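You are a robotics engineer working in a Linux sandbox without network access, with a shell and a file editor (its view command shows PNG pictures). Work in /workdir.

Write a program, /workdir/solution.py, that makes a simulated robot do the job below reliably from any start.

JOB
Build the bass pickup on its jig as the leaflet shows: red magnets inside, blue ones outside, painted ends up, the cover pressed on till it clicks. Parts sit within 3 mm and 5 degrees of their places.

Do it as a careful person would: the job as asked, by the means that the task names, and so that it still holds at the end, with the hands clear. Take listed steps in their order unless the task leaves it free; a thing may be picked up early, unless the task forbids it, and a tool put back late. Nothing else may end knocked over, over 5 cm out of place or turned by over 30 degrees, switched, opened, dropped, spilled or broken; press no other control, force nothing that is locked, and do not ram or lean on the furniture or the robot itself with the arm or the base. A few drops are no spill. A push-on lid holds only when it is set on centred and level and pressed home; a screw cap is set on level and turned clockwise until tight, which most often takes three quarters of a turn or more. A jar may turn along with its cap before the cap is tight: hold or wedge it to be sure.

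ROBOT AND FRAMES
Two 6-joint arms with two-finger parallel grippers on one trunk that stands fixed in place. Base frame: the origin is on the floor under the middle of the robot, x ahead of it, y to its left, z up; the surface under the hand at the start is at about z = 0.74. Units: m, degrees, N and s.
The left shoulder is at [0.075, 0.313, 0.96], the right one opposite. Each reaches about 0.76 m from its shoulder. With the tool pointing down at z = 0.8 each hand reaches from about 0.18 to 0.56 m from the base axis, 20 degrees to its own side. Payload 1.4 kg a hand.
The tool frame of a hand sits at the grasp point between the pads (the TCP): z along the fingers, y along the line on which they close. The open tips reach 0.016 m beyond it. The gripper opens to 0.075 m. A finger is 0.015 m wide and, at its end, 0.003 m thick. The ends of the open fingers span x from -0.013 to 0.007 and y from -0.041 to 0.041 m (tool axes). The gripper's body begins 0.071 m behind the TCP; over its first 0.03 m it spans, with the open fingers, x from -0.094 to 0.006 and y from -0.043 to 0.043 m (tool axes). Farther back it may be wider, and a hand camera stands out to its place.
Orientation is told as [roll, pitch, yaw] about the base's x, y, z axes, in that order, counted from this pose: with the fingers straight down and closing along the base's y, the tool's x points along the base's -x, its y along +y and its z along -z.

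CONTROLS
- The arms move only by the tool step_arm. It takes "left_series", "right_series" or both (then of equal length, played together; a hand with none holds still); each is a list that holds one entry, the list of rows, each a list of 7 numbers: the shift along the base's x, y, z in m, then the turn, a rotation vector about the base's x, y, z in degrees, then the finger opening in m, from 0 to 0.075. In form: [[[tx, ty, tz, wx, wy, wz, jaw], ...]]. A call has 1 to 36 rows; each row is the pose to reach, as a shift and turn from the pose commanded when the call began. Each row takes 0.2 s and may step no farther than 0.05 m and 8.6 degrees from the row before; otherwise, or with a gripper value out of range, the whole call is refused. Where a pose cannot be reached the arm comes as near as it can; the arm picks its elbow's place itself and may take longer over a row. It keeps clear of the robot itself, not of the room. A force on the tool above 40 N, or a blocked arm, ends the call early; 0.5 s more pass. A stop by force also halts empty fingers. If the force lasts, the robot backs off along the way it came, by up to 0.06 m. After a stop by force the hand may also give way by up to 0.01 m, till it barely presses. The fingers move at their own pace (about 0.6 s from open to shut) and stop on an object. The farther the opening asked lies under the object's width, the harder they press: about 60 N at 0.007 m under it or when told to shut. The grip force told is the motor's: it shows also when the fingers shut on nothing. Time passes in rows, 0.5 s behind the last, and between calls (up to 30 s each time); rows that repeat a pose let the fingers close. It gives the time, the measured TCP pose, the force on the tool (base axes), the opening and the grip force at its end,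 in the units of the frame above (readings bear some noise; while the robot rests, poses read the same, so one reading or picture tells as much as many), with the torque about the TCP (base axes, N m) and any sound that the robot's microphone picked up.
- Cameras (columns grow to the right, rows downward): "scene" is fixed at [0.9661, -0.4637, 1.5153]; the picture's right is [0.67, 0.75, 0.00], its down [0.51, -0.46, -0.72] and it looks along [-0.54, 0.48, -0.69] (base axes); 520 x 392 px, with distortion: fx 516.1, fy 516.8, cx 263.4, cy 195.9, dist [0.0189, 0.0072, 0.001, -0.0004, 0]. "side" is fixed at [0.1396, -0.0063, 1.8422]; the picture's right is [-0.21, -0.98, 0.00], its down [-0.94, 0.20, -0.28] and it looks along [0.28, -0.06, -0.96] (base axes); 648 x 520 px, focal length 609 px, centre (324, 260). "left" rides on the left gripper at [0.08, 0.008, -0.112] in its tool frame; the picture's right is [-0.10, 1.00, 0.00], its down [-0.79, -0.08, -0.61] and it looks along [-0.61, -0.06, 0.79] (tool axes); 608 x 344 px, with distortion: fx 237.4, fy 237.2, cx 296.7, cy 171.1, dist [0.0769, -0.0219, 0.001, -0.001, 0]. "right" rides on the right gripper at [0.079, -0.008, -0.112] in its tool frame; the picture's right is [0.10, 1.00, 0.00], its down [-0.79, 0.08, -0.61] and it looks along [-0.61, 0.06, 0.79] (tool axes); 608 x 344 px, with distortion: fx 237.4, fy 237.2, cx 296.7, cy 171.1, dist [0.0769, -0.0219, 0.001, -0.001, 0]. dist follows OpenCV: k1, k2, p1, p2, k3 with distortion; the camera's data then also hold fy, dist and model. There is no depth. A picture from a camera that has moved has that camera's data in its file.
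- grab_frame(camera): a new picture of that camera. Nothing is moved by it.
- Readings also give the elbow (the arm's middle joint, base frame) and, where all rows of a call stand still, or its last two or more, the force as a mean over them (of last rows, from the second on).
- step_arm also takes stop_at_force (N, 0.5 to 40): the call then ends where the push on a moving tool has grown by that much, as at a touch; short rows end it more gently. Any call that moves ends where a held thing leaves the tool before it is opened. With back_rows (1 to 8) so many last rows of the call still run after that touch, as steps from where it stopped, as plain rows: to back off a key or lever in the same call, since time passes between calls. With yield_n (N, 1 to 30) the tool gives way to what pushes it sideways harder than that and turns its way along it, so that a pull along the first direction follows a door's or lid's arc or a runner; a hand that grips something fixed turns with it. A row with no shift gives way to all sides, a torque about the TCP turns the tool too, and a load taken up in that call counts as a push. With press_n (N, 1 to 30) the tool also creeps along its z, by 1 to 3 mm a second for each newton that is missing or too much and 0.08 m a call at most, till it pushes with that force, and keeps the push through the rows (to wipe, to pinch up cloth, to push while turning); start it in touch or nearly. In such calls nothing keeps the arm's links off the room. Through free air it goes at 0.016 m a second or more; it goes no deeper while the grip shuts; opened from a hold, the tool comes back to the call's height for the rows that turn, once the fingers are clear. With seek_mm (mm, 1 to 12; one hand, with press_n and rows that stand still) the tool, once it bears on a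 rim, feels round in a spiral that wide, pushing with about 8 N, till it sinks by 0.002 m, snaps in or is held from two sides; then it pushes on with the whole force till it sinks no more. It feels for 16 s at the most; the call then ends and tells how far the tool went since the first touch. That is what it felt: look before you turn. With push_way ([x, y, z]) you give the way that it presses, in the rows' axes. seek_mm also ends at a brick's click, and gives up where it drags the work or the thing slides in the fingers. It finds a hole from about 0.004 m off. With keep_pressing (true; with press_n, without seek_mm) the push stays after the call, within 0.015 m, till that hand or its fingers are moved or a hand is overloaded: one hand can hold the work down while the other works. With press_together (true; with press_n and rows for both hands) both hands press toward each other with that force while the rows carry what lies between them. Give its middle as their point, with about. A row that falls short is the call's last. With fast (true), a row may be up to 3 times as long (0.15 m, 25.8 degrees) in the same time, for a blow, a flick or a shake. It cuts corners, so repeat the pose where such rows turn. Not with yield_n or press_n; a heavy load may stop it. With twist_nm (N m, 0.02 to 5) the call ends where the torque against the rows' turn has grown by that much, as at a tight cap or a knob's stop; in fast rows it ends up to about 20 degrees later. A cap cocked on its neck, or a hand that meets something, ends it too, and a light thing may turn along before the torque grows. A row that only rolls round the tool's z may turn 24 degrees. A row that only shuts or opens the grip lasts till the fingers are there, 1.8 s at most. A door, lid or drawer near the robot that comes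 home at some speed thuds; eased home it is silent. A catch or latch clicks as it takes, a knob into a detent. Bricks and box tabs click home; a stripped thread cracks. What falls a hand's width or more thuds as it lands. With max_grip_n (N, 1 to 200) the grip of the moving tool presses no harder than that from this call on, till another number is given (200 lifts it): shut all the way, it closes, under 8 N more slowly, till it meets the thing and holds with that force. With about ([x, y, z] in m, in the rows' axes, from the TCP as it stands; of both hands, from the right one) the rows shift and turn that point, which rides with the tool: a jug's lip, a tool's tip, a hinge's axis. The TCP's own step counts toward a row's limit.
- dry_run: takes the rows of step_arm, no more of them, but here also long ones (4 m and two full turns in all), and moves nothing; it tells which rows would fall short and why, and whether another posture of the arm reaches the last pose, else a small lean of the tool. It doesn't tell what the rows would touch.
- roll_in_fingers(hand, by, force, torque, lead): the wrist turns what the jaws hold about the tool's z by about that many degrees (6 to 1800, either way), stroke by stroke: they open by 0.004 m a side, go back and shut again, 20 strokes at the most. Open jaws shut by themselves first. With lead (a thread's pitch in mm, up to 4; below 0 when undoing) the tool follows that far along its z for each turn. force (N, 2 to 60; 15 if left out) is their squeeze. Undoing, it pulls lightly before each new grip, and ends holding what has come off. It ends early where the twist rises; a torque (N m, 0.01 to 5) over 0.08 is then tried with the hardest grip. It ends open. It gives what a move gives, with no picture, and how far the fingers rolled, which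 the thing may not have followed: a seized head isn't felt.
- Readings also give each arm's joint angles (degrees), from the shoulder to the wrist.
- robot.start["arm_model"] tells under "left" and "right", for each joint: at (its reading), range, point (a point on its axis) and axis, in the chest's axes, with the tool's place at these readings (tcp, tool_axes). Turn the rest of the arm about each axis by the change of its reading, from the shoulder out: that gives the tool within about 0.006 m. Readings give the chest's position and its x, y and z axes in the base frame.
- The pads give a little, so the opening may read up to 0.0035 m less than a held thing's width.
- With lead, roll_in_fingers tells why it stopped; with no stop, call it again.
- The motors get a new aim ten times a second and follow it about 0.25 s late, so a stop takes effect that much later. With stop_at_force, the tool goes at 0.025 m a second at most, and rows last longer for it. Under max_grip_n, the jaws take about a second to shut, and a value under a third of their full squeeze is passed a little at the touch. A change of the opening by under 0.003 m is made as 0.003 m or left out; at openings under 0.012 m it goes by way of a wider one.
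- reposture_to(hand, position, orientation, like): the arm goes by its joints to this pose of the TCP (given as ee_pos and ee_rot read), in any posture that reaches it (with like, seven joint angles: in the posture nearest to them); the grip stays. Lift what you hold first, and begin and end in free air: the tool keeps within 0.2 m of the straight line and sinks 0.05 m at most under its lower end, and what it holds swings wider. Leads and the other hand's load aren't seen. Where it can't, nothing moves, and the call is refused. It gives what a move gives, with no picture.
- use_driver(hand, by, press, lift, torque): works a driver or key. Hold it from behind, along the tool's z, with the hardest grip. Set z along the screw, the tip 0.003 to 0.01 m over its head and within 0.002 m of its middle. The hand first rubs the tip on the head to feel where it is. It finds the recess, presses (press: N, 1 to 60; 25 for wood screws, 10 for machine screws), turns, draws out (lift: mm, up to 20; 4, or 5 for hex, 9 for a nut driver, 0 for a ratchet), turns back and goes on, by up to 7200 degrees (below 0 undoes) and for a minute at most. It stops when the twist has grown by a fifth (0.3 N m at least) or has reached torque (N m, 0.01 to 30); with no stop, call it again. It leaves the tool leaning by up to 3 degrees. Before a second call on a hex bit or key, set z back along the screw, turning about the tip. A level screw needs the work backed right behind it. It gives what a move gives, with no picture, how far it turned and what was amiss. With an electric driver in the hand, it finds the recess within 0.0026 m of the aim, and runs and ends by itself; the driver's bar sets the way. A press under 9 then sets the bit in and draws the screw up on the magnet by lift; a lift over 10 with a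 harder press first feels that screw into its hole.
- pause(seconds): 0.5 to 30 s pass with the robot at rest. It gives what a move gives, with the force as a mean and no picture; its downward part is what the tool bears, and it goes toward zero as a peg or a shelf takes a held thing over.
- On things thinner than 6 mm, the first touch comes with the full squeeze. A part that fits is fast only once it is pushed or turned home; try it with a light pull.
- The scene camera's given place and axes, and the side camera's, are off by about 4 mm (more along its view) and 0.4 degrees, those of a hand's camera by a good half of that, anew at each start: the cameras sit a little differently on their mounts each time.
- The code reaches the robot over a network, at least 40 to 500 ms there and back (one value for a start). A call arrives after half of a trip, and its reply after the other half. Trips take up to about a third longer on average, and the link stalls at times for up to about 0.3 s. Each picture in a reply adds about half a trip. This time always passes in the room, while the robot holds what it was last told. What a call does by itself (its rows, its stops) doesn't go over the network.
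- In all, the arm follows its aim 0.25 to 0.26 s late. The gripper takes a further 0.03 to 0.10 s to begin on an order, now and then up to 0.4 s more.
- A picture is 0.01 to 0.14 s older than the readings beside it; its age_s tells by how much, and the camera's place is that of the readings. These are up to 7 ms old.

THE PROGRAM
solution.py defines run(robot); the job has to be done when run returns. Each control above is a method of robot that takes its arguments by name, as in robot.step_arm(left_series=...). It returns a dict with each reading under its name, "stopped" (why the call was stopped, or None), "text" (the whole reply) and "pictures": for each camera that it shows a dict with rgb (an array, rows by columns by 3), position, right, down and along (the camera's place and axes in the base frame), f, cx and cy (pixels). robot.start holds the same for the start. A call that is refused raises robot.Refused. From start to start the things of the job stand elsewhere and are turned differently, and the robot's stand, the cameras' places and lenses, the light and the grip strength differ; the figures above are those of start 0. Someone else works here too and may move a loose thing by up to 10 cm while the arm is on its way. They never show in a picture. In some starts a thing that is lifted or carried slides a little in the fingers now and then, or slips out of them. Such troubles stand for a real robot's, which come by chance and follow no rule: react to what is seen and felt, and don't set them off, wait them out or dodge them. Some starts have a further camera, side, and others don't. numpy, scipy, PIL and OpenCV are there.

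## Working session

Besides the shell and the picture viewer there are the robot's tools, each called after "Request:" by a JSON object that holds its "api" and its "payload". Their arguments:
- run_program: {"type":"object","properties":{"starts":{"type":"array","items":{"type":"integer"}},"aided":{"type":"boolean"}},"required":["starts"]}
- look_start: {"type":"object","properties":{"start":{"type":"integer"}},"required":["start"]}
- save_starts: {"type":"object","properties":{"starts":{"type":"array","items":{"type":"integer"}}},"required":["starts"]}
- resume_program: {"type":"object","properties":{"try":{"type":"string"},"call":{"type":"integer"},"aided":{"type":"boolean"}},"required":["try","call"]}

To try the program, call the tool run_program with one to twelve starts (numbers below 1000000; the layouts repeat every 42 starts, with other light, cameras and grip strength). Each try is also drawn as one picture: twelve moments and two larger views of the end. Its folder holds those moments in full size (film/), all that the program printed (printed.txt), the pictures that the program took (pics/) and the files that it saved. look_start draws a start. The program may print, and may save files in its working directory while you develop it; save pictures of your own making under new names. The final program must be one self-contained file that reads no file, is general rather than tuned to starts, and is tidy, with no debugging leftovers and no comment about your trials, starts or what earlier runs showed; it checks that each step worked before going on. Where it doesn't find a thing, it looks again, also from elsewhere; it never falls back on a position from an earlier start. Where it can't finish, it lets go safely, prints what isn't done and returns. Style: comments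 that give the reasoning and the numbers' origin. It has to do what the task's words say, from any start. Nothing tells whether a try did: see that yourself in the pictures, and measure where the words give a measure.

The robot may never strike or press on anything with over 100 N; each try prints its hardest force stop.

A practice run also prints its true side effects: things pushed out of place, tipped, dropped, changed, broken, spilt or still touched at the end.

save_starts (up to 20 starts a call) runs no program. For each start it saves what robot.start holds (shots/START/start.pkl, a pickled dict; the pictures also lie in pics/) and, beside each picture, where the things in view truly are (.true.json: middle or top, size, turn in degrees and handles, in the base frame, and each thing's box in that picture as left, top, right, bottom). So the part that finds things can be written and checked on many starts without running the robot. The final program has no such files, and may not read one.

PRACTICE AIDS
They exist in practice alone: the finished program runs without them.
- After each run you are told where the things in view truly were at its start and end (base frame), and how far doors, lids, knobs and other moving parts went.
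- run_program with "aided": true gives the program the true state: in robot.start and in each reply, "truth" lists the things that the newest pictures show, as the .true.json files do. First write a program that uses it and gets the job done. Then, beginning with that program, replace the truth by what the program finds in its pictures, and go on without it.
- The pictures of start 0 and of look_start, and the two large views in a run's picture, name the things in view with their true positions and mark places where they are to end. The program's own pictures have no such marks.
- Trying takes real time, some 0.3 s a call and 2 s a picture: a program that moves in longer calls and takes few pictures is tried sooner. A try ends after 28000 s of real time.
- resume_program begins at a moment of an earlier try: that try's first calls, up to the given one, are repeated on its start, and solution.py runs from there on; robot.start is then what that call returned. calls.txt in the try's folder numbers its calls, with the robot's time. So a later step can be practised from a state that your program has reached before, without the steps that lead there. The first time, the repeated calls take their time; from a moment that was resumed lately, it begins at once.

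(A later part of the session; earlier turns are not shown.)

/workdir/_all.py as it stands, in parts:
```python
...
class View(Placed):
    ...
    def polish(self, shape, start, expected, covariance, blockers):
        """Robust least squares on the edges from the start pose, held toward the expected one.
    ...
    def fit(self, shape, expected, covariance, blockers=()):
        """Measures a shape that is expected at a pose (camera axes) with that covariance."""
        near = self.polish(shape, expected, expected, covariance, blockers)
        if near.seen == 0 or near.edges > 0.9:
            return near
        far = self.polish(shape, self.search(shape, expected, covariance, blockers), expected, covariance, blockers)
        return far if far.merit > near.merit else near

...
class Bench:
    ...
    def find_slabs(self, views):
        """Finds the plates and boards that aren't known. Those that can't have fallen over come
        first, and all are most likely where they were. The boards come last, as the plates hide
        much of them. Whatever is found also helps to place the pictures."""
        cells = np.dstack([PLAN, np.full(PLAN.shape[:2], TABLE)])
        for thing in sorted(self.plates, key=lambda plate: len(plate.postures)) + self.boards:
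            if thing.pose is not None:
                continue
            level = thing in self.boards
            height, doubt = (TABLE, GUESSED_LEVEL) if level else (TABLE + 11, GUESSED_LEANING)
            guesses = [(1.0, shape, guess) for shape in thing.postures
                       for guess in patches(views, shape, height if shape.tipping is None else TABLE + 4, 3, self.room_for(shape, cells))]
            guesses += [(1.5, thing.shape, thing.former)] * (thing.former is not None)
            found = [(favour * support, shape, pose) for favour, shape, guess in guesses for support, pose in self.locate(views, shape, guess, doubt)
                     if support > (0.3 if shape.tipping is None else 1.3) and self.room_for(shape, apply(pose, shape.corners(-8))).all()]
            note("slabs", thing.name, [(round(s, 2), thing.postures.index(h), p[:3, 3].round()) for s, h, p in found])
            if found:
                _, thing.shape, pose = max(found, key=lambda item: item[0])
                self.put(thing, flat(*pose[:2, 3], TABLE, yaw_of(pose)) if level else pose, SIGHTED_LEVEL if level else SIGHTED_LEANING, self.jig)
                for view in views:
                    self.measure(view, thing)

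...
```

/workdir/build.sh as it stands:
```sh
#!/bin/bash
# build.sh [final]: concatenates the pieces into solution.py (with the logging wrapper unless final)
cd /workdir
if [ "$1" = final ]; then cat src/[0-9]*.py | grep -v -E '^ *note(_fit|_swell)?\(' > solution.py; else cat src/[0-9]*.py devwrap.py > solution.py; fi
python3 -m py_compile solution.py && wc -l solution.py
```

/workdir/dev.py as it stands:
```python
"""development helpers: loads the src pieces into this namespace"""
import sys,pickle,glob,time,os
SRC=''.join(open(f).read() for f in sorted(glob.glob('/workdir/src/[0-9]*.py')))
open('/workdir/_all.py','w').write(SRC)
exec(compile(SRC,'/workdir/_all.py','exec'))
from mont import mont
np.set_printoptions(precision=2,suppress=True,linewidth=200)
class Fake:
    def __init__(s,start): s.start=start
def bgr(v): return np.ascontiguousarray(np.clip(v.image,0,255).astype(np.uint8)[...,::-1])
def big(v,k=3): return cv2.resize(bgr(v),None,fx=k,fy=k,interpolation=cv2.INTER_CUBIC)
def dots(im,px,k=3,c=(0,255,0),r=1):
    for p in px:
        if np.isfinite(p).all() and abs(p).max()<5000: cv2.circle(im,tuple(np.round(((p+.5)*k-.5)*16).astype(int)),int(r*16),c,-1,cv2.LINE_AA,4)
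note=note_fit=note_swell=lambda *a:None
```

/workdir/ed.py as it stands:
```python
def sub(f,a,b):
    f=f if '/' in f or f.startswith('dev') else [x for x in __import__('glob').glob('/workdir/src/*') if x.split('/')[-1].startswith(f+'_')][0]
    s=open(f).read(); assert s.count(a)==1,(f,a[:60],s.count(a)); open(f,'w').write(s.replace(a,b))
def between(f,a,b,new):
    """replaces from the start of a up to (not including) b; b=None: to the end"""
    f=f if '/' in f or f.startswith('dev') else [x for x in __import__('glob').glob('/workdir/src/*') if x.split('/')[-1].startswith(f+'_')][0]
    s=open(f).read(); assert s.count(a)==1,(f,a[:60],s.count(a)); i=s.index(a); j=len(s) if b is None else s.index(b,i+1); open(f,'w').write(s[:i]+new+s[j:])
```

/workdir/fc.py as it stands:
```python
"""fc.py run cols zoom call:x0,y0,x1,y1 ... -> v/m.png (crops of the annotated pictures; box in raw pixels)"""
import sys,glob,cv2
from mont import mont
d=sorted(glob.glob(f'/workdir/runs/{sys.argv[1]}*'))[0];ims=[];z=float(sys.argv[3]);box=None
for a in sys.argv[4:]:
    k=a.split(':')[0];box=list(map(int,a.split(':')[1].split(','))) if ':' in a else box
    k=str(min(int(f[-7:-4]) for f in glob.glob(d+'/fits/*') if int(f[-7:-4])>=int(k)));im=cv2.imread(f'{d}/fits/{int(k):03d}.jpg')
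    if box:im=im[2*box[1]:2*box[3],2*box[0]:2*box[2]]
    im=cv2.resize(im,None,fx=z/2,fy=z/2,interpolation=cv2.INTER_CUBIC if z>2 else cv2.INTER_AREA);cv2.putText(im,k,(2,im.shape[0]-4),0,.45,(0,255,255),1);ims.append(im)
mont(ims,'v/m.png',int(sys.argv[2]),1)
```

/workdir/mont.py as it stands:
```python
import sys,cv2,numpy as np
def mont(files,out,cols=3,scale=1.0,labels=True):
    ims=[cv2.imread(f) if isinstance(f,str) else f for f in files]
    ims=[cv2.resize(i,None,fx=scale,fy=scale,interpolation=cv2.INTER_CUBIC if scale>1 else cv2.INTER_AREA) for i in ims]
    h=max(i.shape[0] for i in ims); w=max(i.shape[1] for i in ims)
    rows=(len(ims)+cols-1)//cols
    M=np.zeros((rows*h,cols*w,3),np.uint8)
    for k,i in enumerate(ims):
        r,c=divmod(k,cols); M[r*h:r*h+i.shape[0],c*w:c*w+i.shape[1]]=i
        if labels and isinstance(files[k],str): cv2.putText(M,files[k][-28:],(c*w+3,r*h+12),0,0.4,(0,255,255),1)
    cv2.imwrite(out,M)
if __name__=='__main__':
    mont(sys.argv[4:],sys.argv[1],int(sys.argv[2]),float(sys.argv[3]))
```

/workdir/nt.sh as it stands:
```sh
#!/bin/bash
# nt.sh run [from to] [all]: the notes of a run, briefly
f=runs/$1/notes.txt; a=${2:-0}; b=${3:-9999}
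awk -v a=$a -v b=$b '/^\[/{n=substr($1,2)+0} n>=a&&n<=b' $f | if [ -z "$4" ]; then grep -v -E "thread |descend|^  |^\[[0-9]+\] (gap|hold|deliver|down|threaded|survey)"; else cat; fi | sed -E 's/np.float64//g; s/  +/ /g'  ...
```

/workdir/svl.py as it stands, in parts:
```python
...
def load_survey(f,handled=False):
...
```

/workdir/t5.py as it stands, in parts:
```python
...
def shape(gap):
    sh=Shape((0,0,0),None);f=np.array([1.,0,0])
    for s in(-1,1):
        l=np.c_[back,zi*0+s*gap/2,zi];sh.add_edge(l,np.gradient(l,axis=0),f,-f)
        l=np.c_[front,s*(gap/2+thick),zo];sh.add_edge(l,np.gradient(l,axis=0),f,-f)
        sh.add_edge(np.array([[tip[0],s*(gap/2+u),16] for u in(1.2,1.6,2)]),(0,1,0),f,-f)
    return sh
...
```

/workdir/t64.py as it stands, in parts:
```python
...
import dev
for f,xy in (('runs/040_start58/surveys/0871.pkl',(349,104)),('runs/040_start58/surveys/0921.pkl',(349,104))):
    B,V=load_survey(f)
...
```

View /workdir/v/m.png

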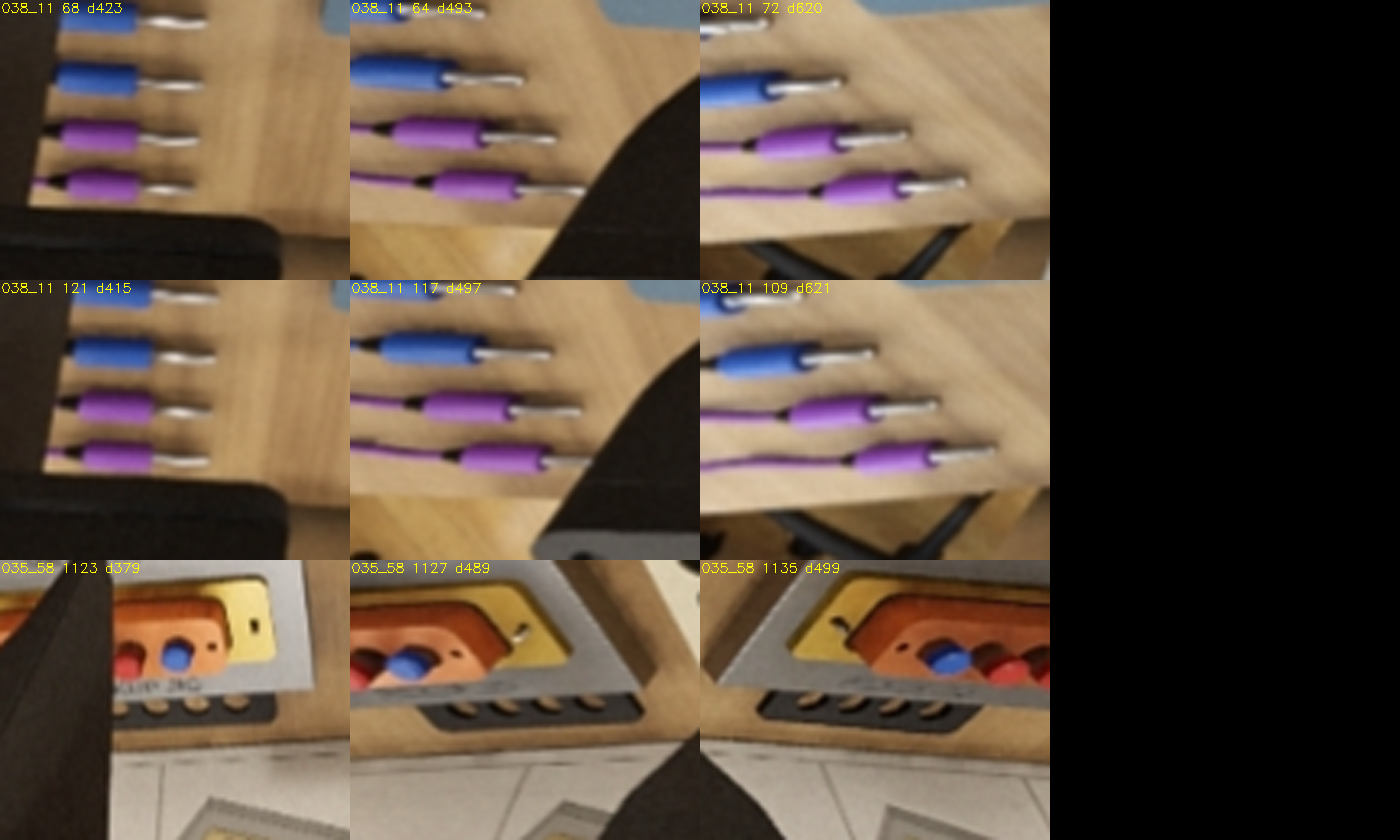

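```bash
cd /workdir && cat > t68.py <<'EOF'
import glob,re,collections
S=collections.defaultdict(list)
for f in sorted(glob.glob('runs/03[0-9]*/notes.txt')+glob.glob('runs/04*/notes.txt')):
    for l in open(f):
        m=re.match(r'\[(\d+)\] slabs (.*?) \[(.*)',l)
        if m:
            v=[(float(a),b) for a,b in re.findall(r'float64\(([\d.]+)\), (?:\d, )?array\(\[(.*?)\]',m[3])]
            if v:S[m[2]].append((max(v)[0],f[5:-10],m[1],max(v)[1]))
for k,v in S.items():
    print(k,len(v));[print('   ',x) for x in sorted(v)[:9]]
EOF
python t68.py; tail -n +49 o2
```

```text
coil 11
    (1.69, '038_start20', '177', '410.00,  16.00, 744.00')
    (1.82, '038_start5', '124', '316.00, 142.00, 743.00')
    (2.34, '038_start20', '225', '380.00,  19.00, 746.00')
    (2.35, '038_start11', '90', '323.00, -34.00, 745.00')
    (2.46, '038_start20', '99', '348.00, -96.00, 744.00')
    (2.47, '038_start5', '165', '310.00, 142.00, 743.00')
    (2.72, '038_start11', '181', '350.00, 100.00, 742.00')
    (2.76, '038_start5', '200', ' 331.00, -182.00,  739.00')
    (3.25, '038_start11', '135', '316.00, -34.00, 745.00')
cover 3
    (1.34, '040_start58', '839', '478.00, 100.00, 758.00')
    (1.62, '040_start44', '774', '561.00, -21.00, 779.00')
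    (2.17, '040_start44', '826', ' 355.00, -103.00,  738.00')
041_start209 calls 251 of 252 fits 193 bad 0
   shadow 79
```

```bash
cd /workdir && cat > t69.py <<'EOF'
"""best supports of each slab in the pickled surveys"""
from svl import *
import dev
for f in sorted(sum([glob.glob(g) for g in sys.argv[1:]],[])):
    out=[]
    dev.note=lambda *a:out.append(f"{a[1][:7]} {max([x[0] for x in a[2]],default=0):.1f}") if a[0]=='slabs' else None
    B,V=load_survey(f);B.find_slabs(V);print(f[5:-4].replace('/surveys/',' '),len(V),' | '.join(out),flush=True)
EOF
timeout 560 python t69.py 'runs/041*/surveys/0015.pkl' 'runs/039*/surveys/0015.pkl' 'runs/034*/surveys/0015.pkl'; tail -n +51 o2
```

```text
034_start31 0015 6 basepla 2.4 | coil 2.0 | top pla 1.5 | cover 2.2 | plate b 1.3 | magnet  1.7
034_start42 0015 6 basepla 2.2 | coil 1.9 | top pla 1.5 | cover 2.5 | plate b 1.2 | magnet  1.9
034_start43 0015 6 basepla 2.1 | coil 2.0 | top pla 1.6 | cover 2.3 | plate b 1.4 | magnet  1.6
034_start44 0015 6 basepla 1.9 | coil 1.7 | top pla 1.6 | cover 2.5 | plate b 1.4 | magnet  1.8
034_start47 0015 6 basepla 2.2 | coil 2.0 | top pla 1.9 | cover 2.5 | plate b 1.4 | magnet  1.6
034_start51 0015 6 basepla 2.2 | coil 1.8 | top pla 1.4 | cover 2.6 | plate b 1.1 | magnet  1.7
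034_start53 0015 6 basepla 1.8 | coil 2.3 | top pla 1.3 | cover 2.5 | plate b 1.2 | magnet  2.0
034_start54 0015 6 basepla 2.1 | coil 1.9 | top pla 1.9 | cover 2.7 | plate b 1.4 | magnet  2.0
034_start56 0015 6 basepla 2.8 | coil 2.2 | top pla 1.9 | cover 2.6 | plate b 1.5 | magnet  1.6
034_start58 0015 6 basepla 1.6 | coil 2.1 | top pla 1.9 | cover 2.5 | plate b 1.3 | magnet  1.9
034_start59 0015 6 basepla 1.9 | coil 2.0 | top pla 1.7 | cover 2.5 | plate b 1.6 | magnet  1.7
034_start60 0015 6 basepla 2.1 | coil 2.3 | top pla 1.1 | cover 2.2 | plate b 1.4 | magnet  1.3
039_start113 0015 6 basepla 2.0 | coil 2.3 | top pla 1.6 | cover 2.1 | plate b 1.5 | magnet  1.9
039_start122 0015 6 basepla 2.4 | coil 1.9 | top pla 1.9 | cover 2.6 | plate b 1.4 | magnet  1.6
039_start131 0015 6 basepla 2.1 | coil 2.0 | top pla 1.9 | cover 2.5 | plate b 1.3 | magnet  1.5
039_start155 0015 6 basepla 2.0 | coil 2.3 | top pla 1.7 | cover 2.2 | plate b 1.5 | magnet  2.0
039_start164 0015 6 basepla 2.2 | coil 2.1 | top pla 1.5 | cover 2.5 | plate b 1.2 | magnet  1.4
039_start173 0015 6 basepla 2.1 | coil 2.0 | top pla 1.9 | cover 2.6 | plate b 1.4 | magnet  1.6
039_start179 0015 6 basepla 1.9 | coil 2.1 | top pla 1.2 | cover 2.4 | plate b 1.2 | magnet  1.7
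039_start95 0015 6 basepla 1.8 | coil 2.3 | top pla 1.2 | cover 2.4 | plate b 1.0 | magnet  1.7
041_start200 0015 6 basepla 1.9 | coil 2.0 | top pla 1.6 | cover 2.2 | plate b 1.5 | magnet  1.6
041_start201 0015 6 basepla 1.8 | coil 1.7 | top pla 1.8 | cover 2.6 | plate b 1.4 | magnet  1.9
041_start202 0015 6 basepla 2.2 | coil 1.9 | top pla 1.8 | cover 2.3 | plate b 1.4 | magnet  1.8
041_start203 0015 6 basepla 2.0 | coil 1.6 | top pla 1.8 | cover 2.2 | plate b 1.1 | magnet  1.6
041_start204 0015 6 basepla 1.9 | coil 1.9 | top pla 1.4 | cover 2.1 | plate b 1.4 | magnet  1.8
041_start205 0015 6 basepla 1.8 | coil 1.4 | top pla 1.3 | cover 2.5 | plate b 1.5 | magnet  1.6
041_start206 0015 6 basepla 2.2 | coil 2.3 | top pla 1.5 | cover 2.5 | plate b 1.2 | magnet  1.5
041_start207 0015 6 basepla 2.1 | coil 2.1 | top pla 1.5 | cover 2.5 | plate b 1.5 | magnet  1.9
041_start208 0015 6 basepla 2.0 | coil 2.2 | top pla 1.7 | cover 2.2 | plate b 1.3 | magnet  1.7
041_start209 0015 6 basepla 1.7 | coil 2.1 | top pla 2.1 | cover 2.6 | plate b 1.5 | magnet  2.1
041_start210 0015 6 basepla 2.2 | coil 1.9 | top pla 1.5 | cover 2.5 | plate b 1.1 | magnet  1.9
041_start211 0015 6 basepla 2.2 | coil 2.1 | top pla 1.5 | cover 2.2 | plate b 1.4 | magnet  1.6
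041_start210 calls 325 of 326 fits 264 bad 0
   shadow 102 
     56:jig d3.5 m1.24->1.28 e0.95->0.99 s0.50 tr66 
     158:magnet board d4.9 m0.85->0.94 e0.90->1.00 s0.27 tr22 
     229:jig d2.1 m1.22->1.30 e0.92->1.00 s0.57 tr5
041_start211 calls 274 of 275 fits 208 bad 0
   shadow 81 
     3:baseplate d7.9 m1.26->1.30 e0.97->1.00 s0.76 tr24 
     115:jig d1.7 m1.28->1.30 e0.97->1.00 s0.71 tr6 
     188:jig d1.8 m1.26->1.28 e0.97->0.99 s0.75 tr28
```

```bash
cd /workdir && (timeout 570 python t69.py 'runs/035_start{43,44,47,42}/surveys/*.pkl' 'runs/035_start4*/surveys/0[1-9]*.pkl' > o1 &) ; timeout 570 python t69.py 'runs/035_start58/surveys/*.pkl' 'runs/035_start60/surveys/*.pkl' 'runs/040*/surveys/0[1-9]*.pkl' > o2; cat o1 o2 | grep -E " 0\.[0-9]" | cut -c1-120; wc -l o1 o2
```

```text
035_start44 0635 6 cover 0.4 | plate b 2.6 | magnet  3.2
035_start44 0649 12 cover 0.5 | plate b 2.7 | magnet  3.2
035_start44 0667 20 cover 0.7 | plate b 2.8 | magnet  3.2
035_start44 0685 28 cover 0.5 | plate b 3.0 | magnet  3.4
035_start44 0699 6 cover 0.0 | plate b 2.8 | magnet  3.2
035_start44 0713 12 cover 0.0 | plate b 2.8 | magnet  3.2
035_start44 0731 20 cover 0.6 | plate b 2.9 | magnet  3.1
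035_start44 0749 28 cover 0.4 | plate b 3.0 | magnet  3.3
035_start58 1135 6 top pla 0.7 | cover 3.4 | plate b 2.9 | magnet  3.3
035_start58 1149 12 top pla 0.9 | cover 3.8 | plate b 2.9 | magnet  3.3
035_start60 0168 6 coil 0.0 | top pla 2.2 | cover 3.0 | plate b 2.4 | magnet  2.5
035_start60 0182 6 coil 0.0 | top pla 2.0 | cover 3.1 | plate b 2.1 | magnet  2.6
040_start43 0725 6 top pla 0.0 | cover 3.4 | plate b 2.9 | magnet  3.0
040_start43 0739 12 top pla 0.0 | cover 3.6 | plate b 2.9 | magnet  3.0
040_start43 0757 20 top pla 0.0 | cover 3.9 | plate b 2.9 | magnet  3.0
040_start43 0775 28 top pla 0.0 | cover 3.9 | plate b 3.0 | magnet  3.2
040_start43 0789 6 top pla 0.0 | cover 3.4 | plate b 2.8 | magnet  2.8
040_start43 0803 12 top pla 0.0 | cover 3.6 | plate b 2.8 | magnet  2.8
040_start43 0817 6 top pla 0.0 | cover 3.5 | plate b 2.8 | magnet  2.8
040_start43 0831 12 top pla 0.0 | cover 3.9 | plate b 2.8 | magnet  2.8
040_start43 0849 20 top pla 0.0 | cover 3.4 | plate b 2.8 | magnet  3.0
  58 o1
  64 o2
 122 total
```

```bash
cd /workdir && python - <<'EOF'
from ed import *
sub('2','''        """Measures a shape that is expected at a pose (camera axes) with that covariance."""
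        near = self.polish(shape, expected, expected, covariance, blockers)
        if near.seen == 0 or near.edges > 0.9:
''','''        """Measures a shape that is expected at a pose (camera axes) with that covariance. Its long
        sides fit wherever it lies along them, so a near fit is enough only within the polish's reach."""
        near = self.polish(shape, expected, expected, covariance, blockers)
        if near.seen == 0 or near.edges > 0.9 and np.trace(covariance[:3, :3]) < 3:
''')
sub('4','support > (0.3 if shape.tipping is None else 1.3)','support > (0.6 if shape.tipping is None else 1.3)')
EOF
grep -n "view.fit\|\.fit(" src/*.py | cut -c1-170; ./nt.sh 041_start206 | head -60; ./nt.sh 041_start208 | head -40
```

```text
src/3_arm.py:148:            fit = View(picture).fit(finger_shape(self.gap), inv(told), spread(2.5, 2.5, 2.5, 0.1, 0.1, 0.1))
src/4_world.py:82:            fit = view.fit(thing.shape, expected, covariance, blockers)
src/4_world.py:100:            fits.append(view.fit(JIG, guess, spread(5, 5, 2, 3, 3, 5) + np.outer(away, away) * 0.06 ** 2, self.blockers(view, jig)))
src/4_world.py:115:            fit = view.fit(shape, inv(view.pose) @ guess, covariance, self.blockers(view))
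src/6_job.py:161:            fit = max(fit, view.fit(shape, expected, doubt), key=lambda fit: fit.edges)
src/6_job.py:163:            slid, top = view.fit(shape, expected, slipped), shape.size[2] * UP
[15] lying blue 0.79 [ 443.00 -376.00 740.00] 30.00
[15] route baseplate left c2.1 lean-20 x-10 z0.6 yaw36
[55] missed
[75] left baseplate 0.50 -0.27 0.53
[75] route coil right c0.0 lean-0 x-10 z3.0 yaw26
[104] missed
[124] left coil 0.43 -0.58 0.66
[124] route blue magnet right c0.0 lean4 x-0 z12.5 yaw1
[128] TROUBLE the blue magnet is not where it was
[145] lying blue 0.73 [ 444.00 -372.00 740.00] 30.00
[145] route blue magnet right c1.5 lean4 x-0 z14.5 yaw-0
[174] missed
[196] left blue magnet 0.23 -0.78 0.15
[196] route red magnet right c0.0 lean4 x-0 z15.5 yaw-0
[224] left red magnet 0.64 -1.11 0.52
[224] route red magnet right c0.0 lean4 x-0 z15.5 yaw0
[252] left red magnet 0.49 -1.17 0.68
[252] route blue magnet right c1.4 lean-36 x1 z5.2 yaw41 ->rest [330.00 -40.00]
[288] route blue magnet right c0.0 lean4 x-0 z12.5 yaw-0
[316] left blue magnet 0.18 -0.89 0.38
[316] route top plate left c2.0 lean-20 x-10 z0.6 yaw-0
[344] left top plate 0.80 -0.53 0.32
[346] top plate [ 0.03 0.56 -0.09 0.01 0.00 -0.19]
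[346] route cover left c2.4 lean-20 x-18 z16.6 yaw-2
[375] left cover 0.21 1.47 0.37
[375] press right 24.10 -4.00 0.07
[388] pushed 4 [-1.8, -1.1, 5.6] ((0.0), (25.968983161803198)) [ 1.03 -2.80 18.75]
[389] pushed 10 [1.5, 1.5, 14.3] ((0.0), (47.104817026360784)) [ 0.69 -2.31 17.89]
[390] pushed 15 [1.7, 1.0, 18.2] ((0.0), (64.97232627153213)) [ 0.93 -2.63 16.67]
[391] pushed 20 [-2.1, -1.1, 21.6] ((0.0), (82.50368755130954)) [ 1.42 -3.33 15.49]
[392] pushed 24 [-1.2, -0.5, 25.5] ((0.0), (96.17603260171362)) [ 1.39 -3.85 14.23]
[393] !! None | ['heard: snap']
[393] pushed 28 [-2.0, -1.0, 28.9] ((0.0), (109.90581821404439)) [ 2.49 -6.80 7.58]
[399] left cover 0.48 0.47 0.95
[15] route baseplate left c0.9 lean-12 x-10 z-0.4 yaw-25
[48] missed
[66] left baseplate 0.46 -0.12 0.41
[66] route coil right c3.4 lean-36 x-10 z7.4 yaw51
[98] left coil 0.83 0.11 1.00
[98] route red magnet left c0.8 lean20 x-2 z15.8 yaw-164
[147] left red magnet 0.38 0.08 0.85
[147] route blue magnet right c1.5 lean28 x-2 z13.0 yaw76
[178] left blue magnet 0.25 -1.24 0.61
[178] route red magnet right c5.3 lean4 x-0 z15.5 yaw1 ->rest [390.00 0.00]
[200] left red magnet [388.98 -1.09 740.00]
[200] route red magnet left c0.3 lean12 x-1 z15.6 yaw15
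[232] left red magnet 0.08 -0.96 0.28
[232] route blue magnet right c5.1 lean8 x-1 z12.5 yaw136 ->rest [390.00 0.00]
[253] left blue magnet [389.67 0.19 739.99]
[253] route blue magnet left c0.0 lean4 x-0 z12.5 yaw-150
[260] TROUBLE the blue magnet is not where it was
[278] route blue magnet left c2.5 lean-0 x0 z12.5 yaw-0
[308] left blue magnet 0.02 -0.13 0.21
[308] route top plate left c1.3 lean-16 x-10 z0.1 yaw7
[338] left top plate 0.96 -0.26 0.92
[340] top plate [-0.87 -0.08 -0.02 -0.13 -0.01 0.29]
[340] route cover left c1.1 lean-16 x-10 z12.1 yaw6
[367] left cover 0.70 1.49 0.89
[367] press left 24.10 -16.00 1.74
[374] pushed 4 [-0.9, 0.6, 6.9] ((0.0), (31.708741514091344)) [ 0.06 -0.50 21.00]
[375] pushed 10 [0.2, -0.5, 11.9] ((0.0), (58.53732531461662)) [ 0.51 -1.53 18.82]
[376] pushed 15 [2.1, -1.0, 19.4] ((0.0), (80.44347620211883)) [ 0.29 -1.89 17.49]
[377] !! None | ['heard: snap']
[377] pushed 20 [0.6, -0.3, 21.7] ((0.0), (102.32295473528774)) [ 0.15 -3.27 14.43]
[383] left cover 0.54 0.69 0.97
```

```bash
cd /workdir && python fc.py 041_start206 2 2.4 126:160,60,450,240 128 && cp v/m.png v/a.png && python fc.py 041_start208 2 2.4 253:160,60,450,240 257 258 260 && python -c "
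import cv2,numpy as np
cv2.imwrite('v/m.png',np.vstack([cv2.imread('v/a.png'),cv2.imread('v/m.png')]))"; ./nt.sh 041_start206 124 146 a | cut -c1-100 | head -30; ./nt.sh 041_start208 250 279 a | cut -c1-100 | head -30
```

```text
[124] left coil 0.43 -0.58 0.66
[124] route blue magnet right c0.0 lean4 x-0 z12.5 yaw1
[128] TROUBLE the blue magnet is not where it was
[145] lying blue 0.73 [ 444.00 -372.00 740.00] 30.00
[145] survey 
 jig [463.30 -53.40 739.90] -90 0 
 plate board [464.40 161.20 740.00] -90 0 
 magnet board [ 462.20 -268.30 740.00] -90 0 
 baseplate [463.00 -52.90 756.20] -90 0 
 coil [463.00 -52.90 761.20] -90 0 
 top plate [470.50 158.10 757.70] 180 3 
 cover [437.30 56.00 746.10] -3 17 
 blue magnet [ 349.20 -193.80 740.00] 0 0 
 red magnet [ 377.50 -205.20 740.00] 0 0 
 red magnet [ 390.50 -357.50 740.00] 0 0 
 blue magnet [ 443.00 -372.20 740.00] 41 0
[145] route blue magnet right c1.5 lean4 x-0 z14.5 yaw-0
[253] left blue magnet [389.67 0.19 739.99]
[253] route blue magnet left c0.0 lean4 x-0 z12.5 yaw-150
[260] TROUBLE the blue magnet is not where it was
[278] survey 
 jig [520.00 61.00 739.90] -89 0 
 plate board [496.60 271.20 740.00] -84 0 
 magnet board [ 525.10 -154.10 740.00] -89 0 
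 baseplate [519.50 60.30 755.90] -89 0 
 coil [519.40 60.10 760.70] -88 0 
 top plate [503.10 266.60 757.40] -173 0 
 cover [510.50 199.10 749.80] -174 0 
 blue magnet [520.30 30.90 760.60] -88 0 
 red magnet [519.10 69.90 760.70] -88 0 
 red magnet [519.70 50.40 760.70] -88 0 
 blue magnet [435.40 19.10 740.00] 0 0
[278] route blue magnet left c2.5 lean-0 x0 z12.5 yaw-0
```

View /workdir/v/m.png

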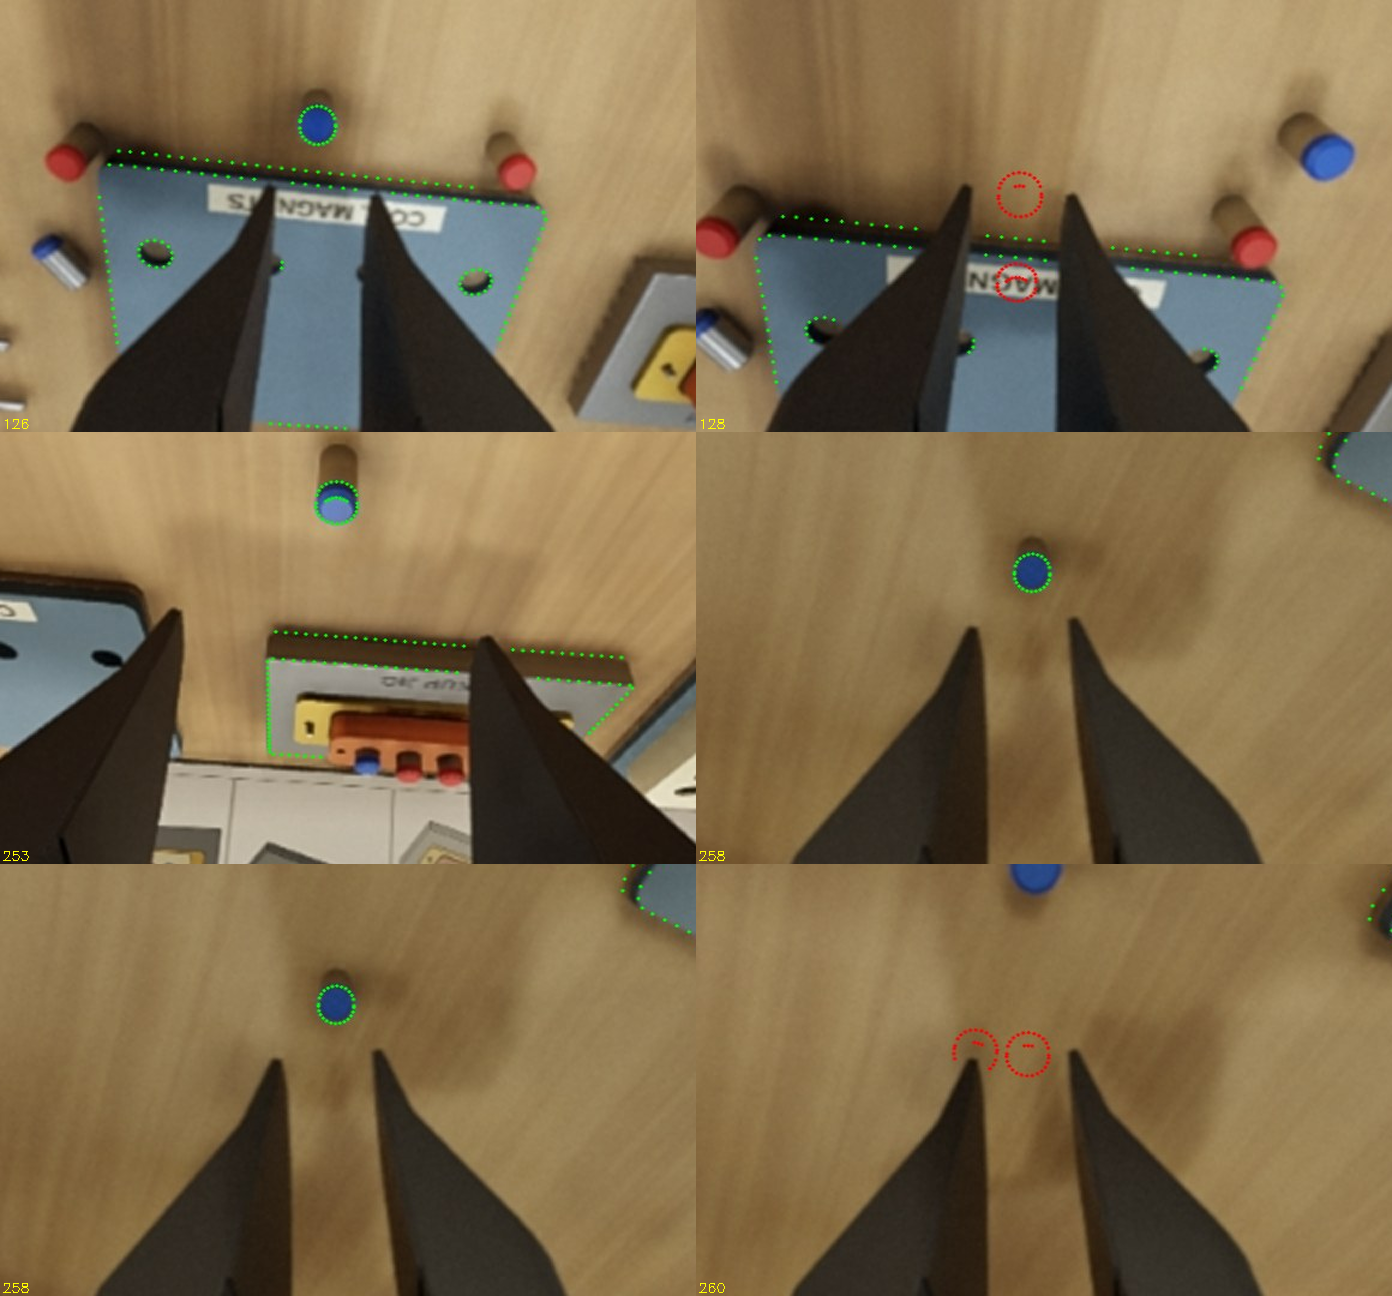

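```bash
cd /workdir && ./build.sh
```

```text
2109 solution.py
```

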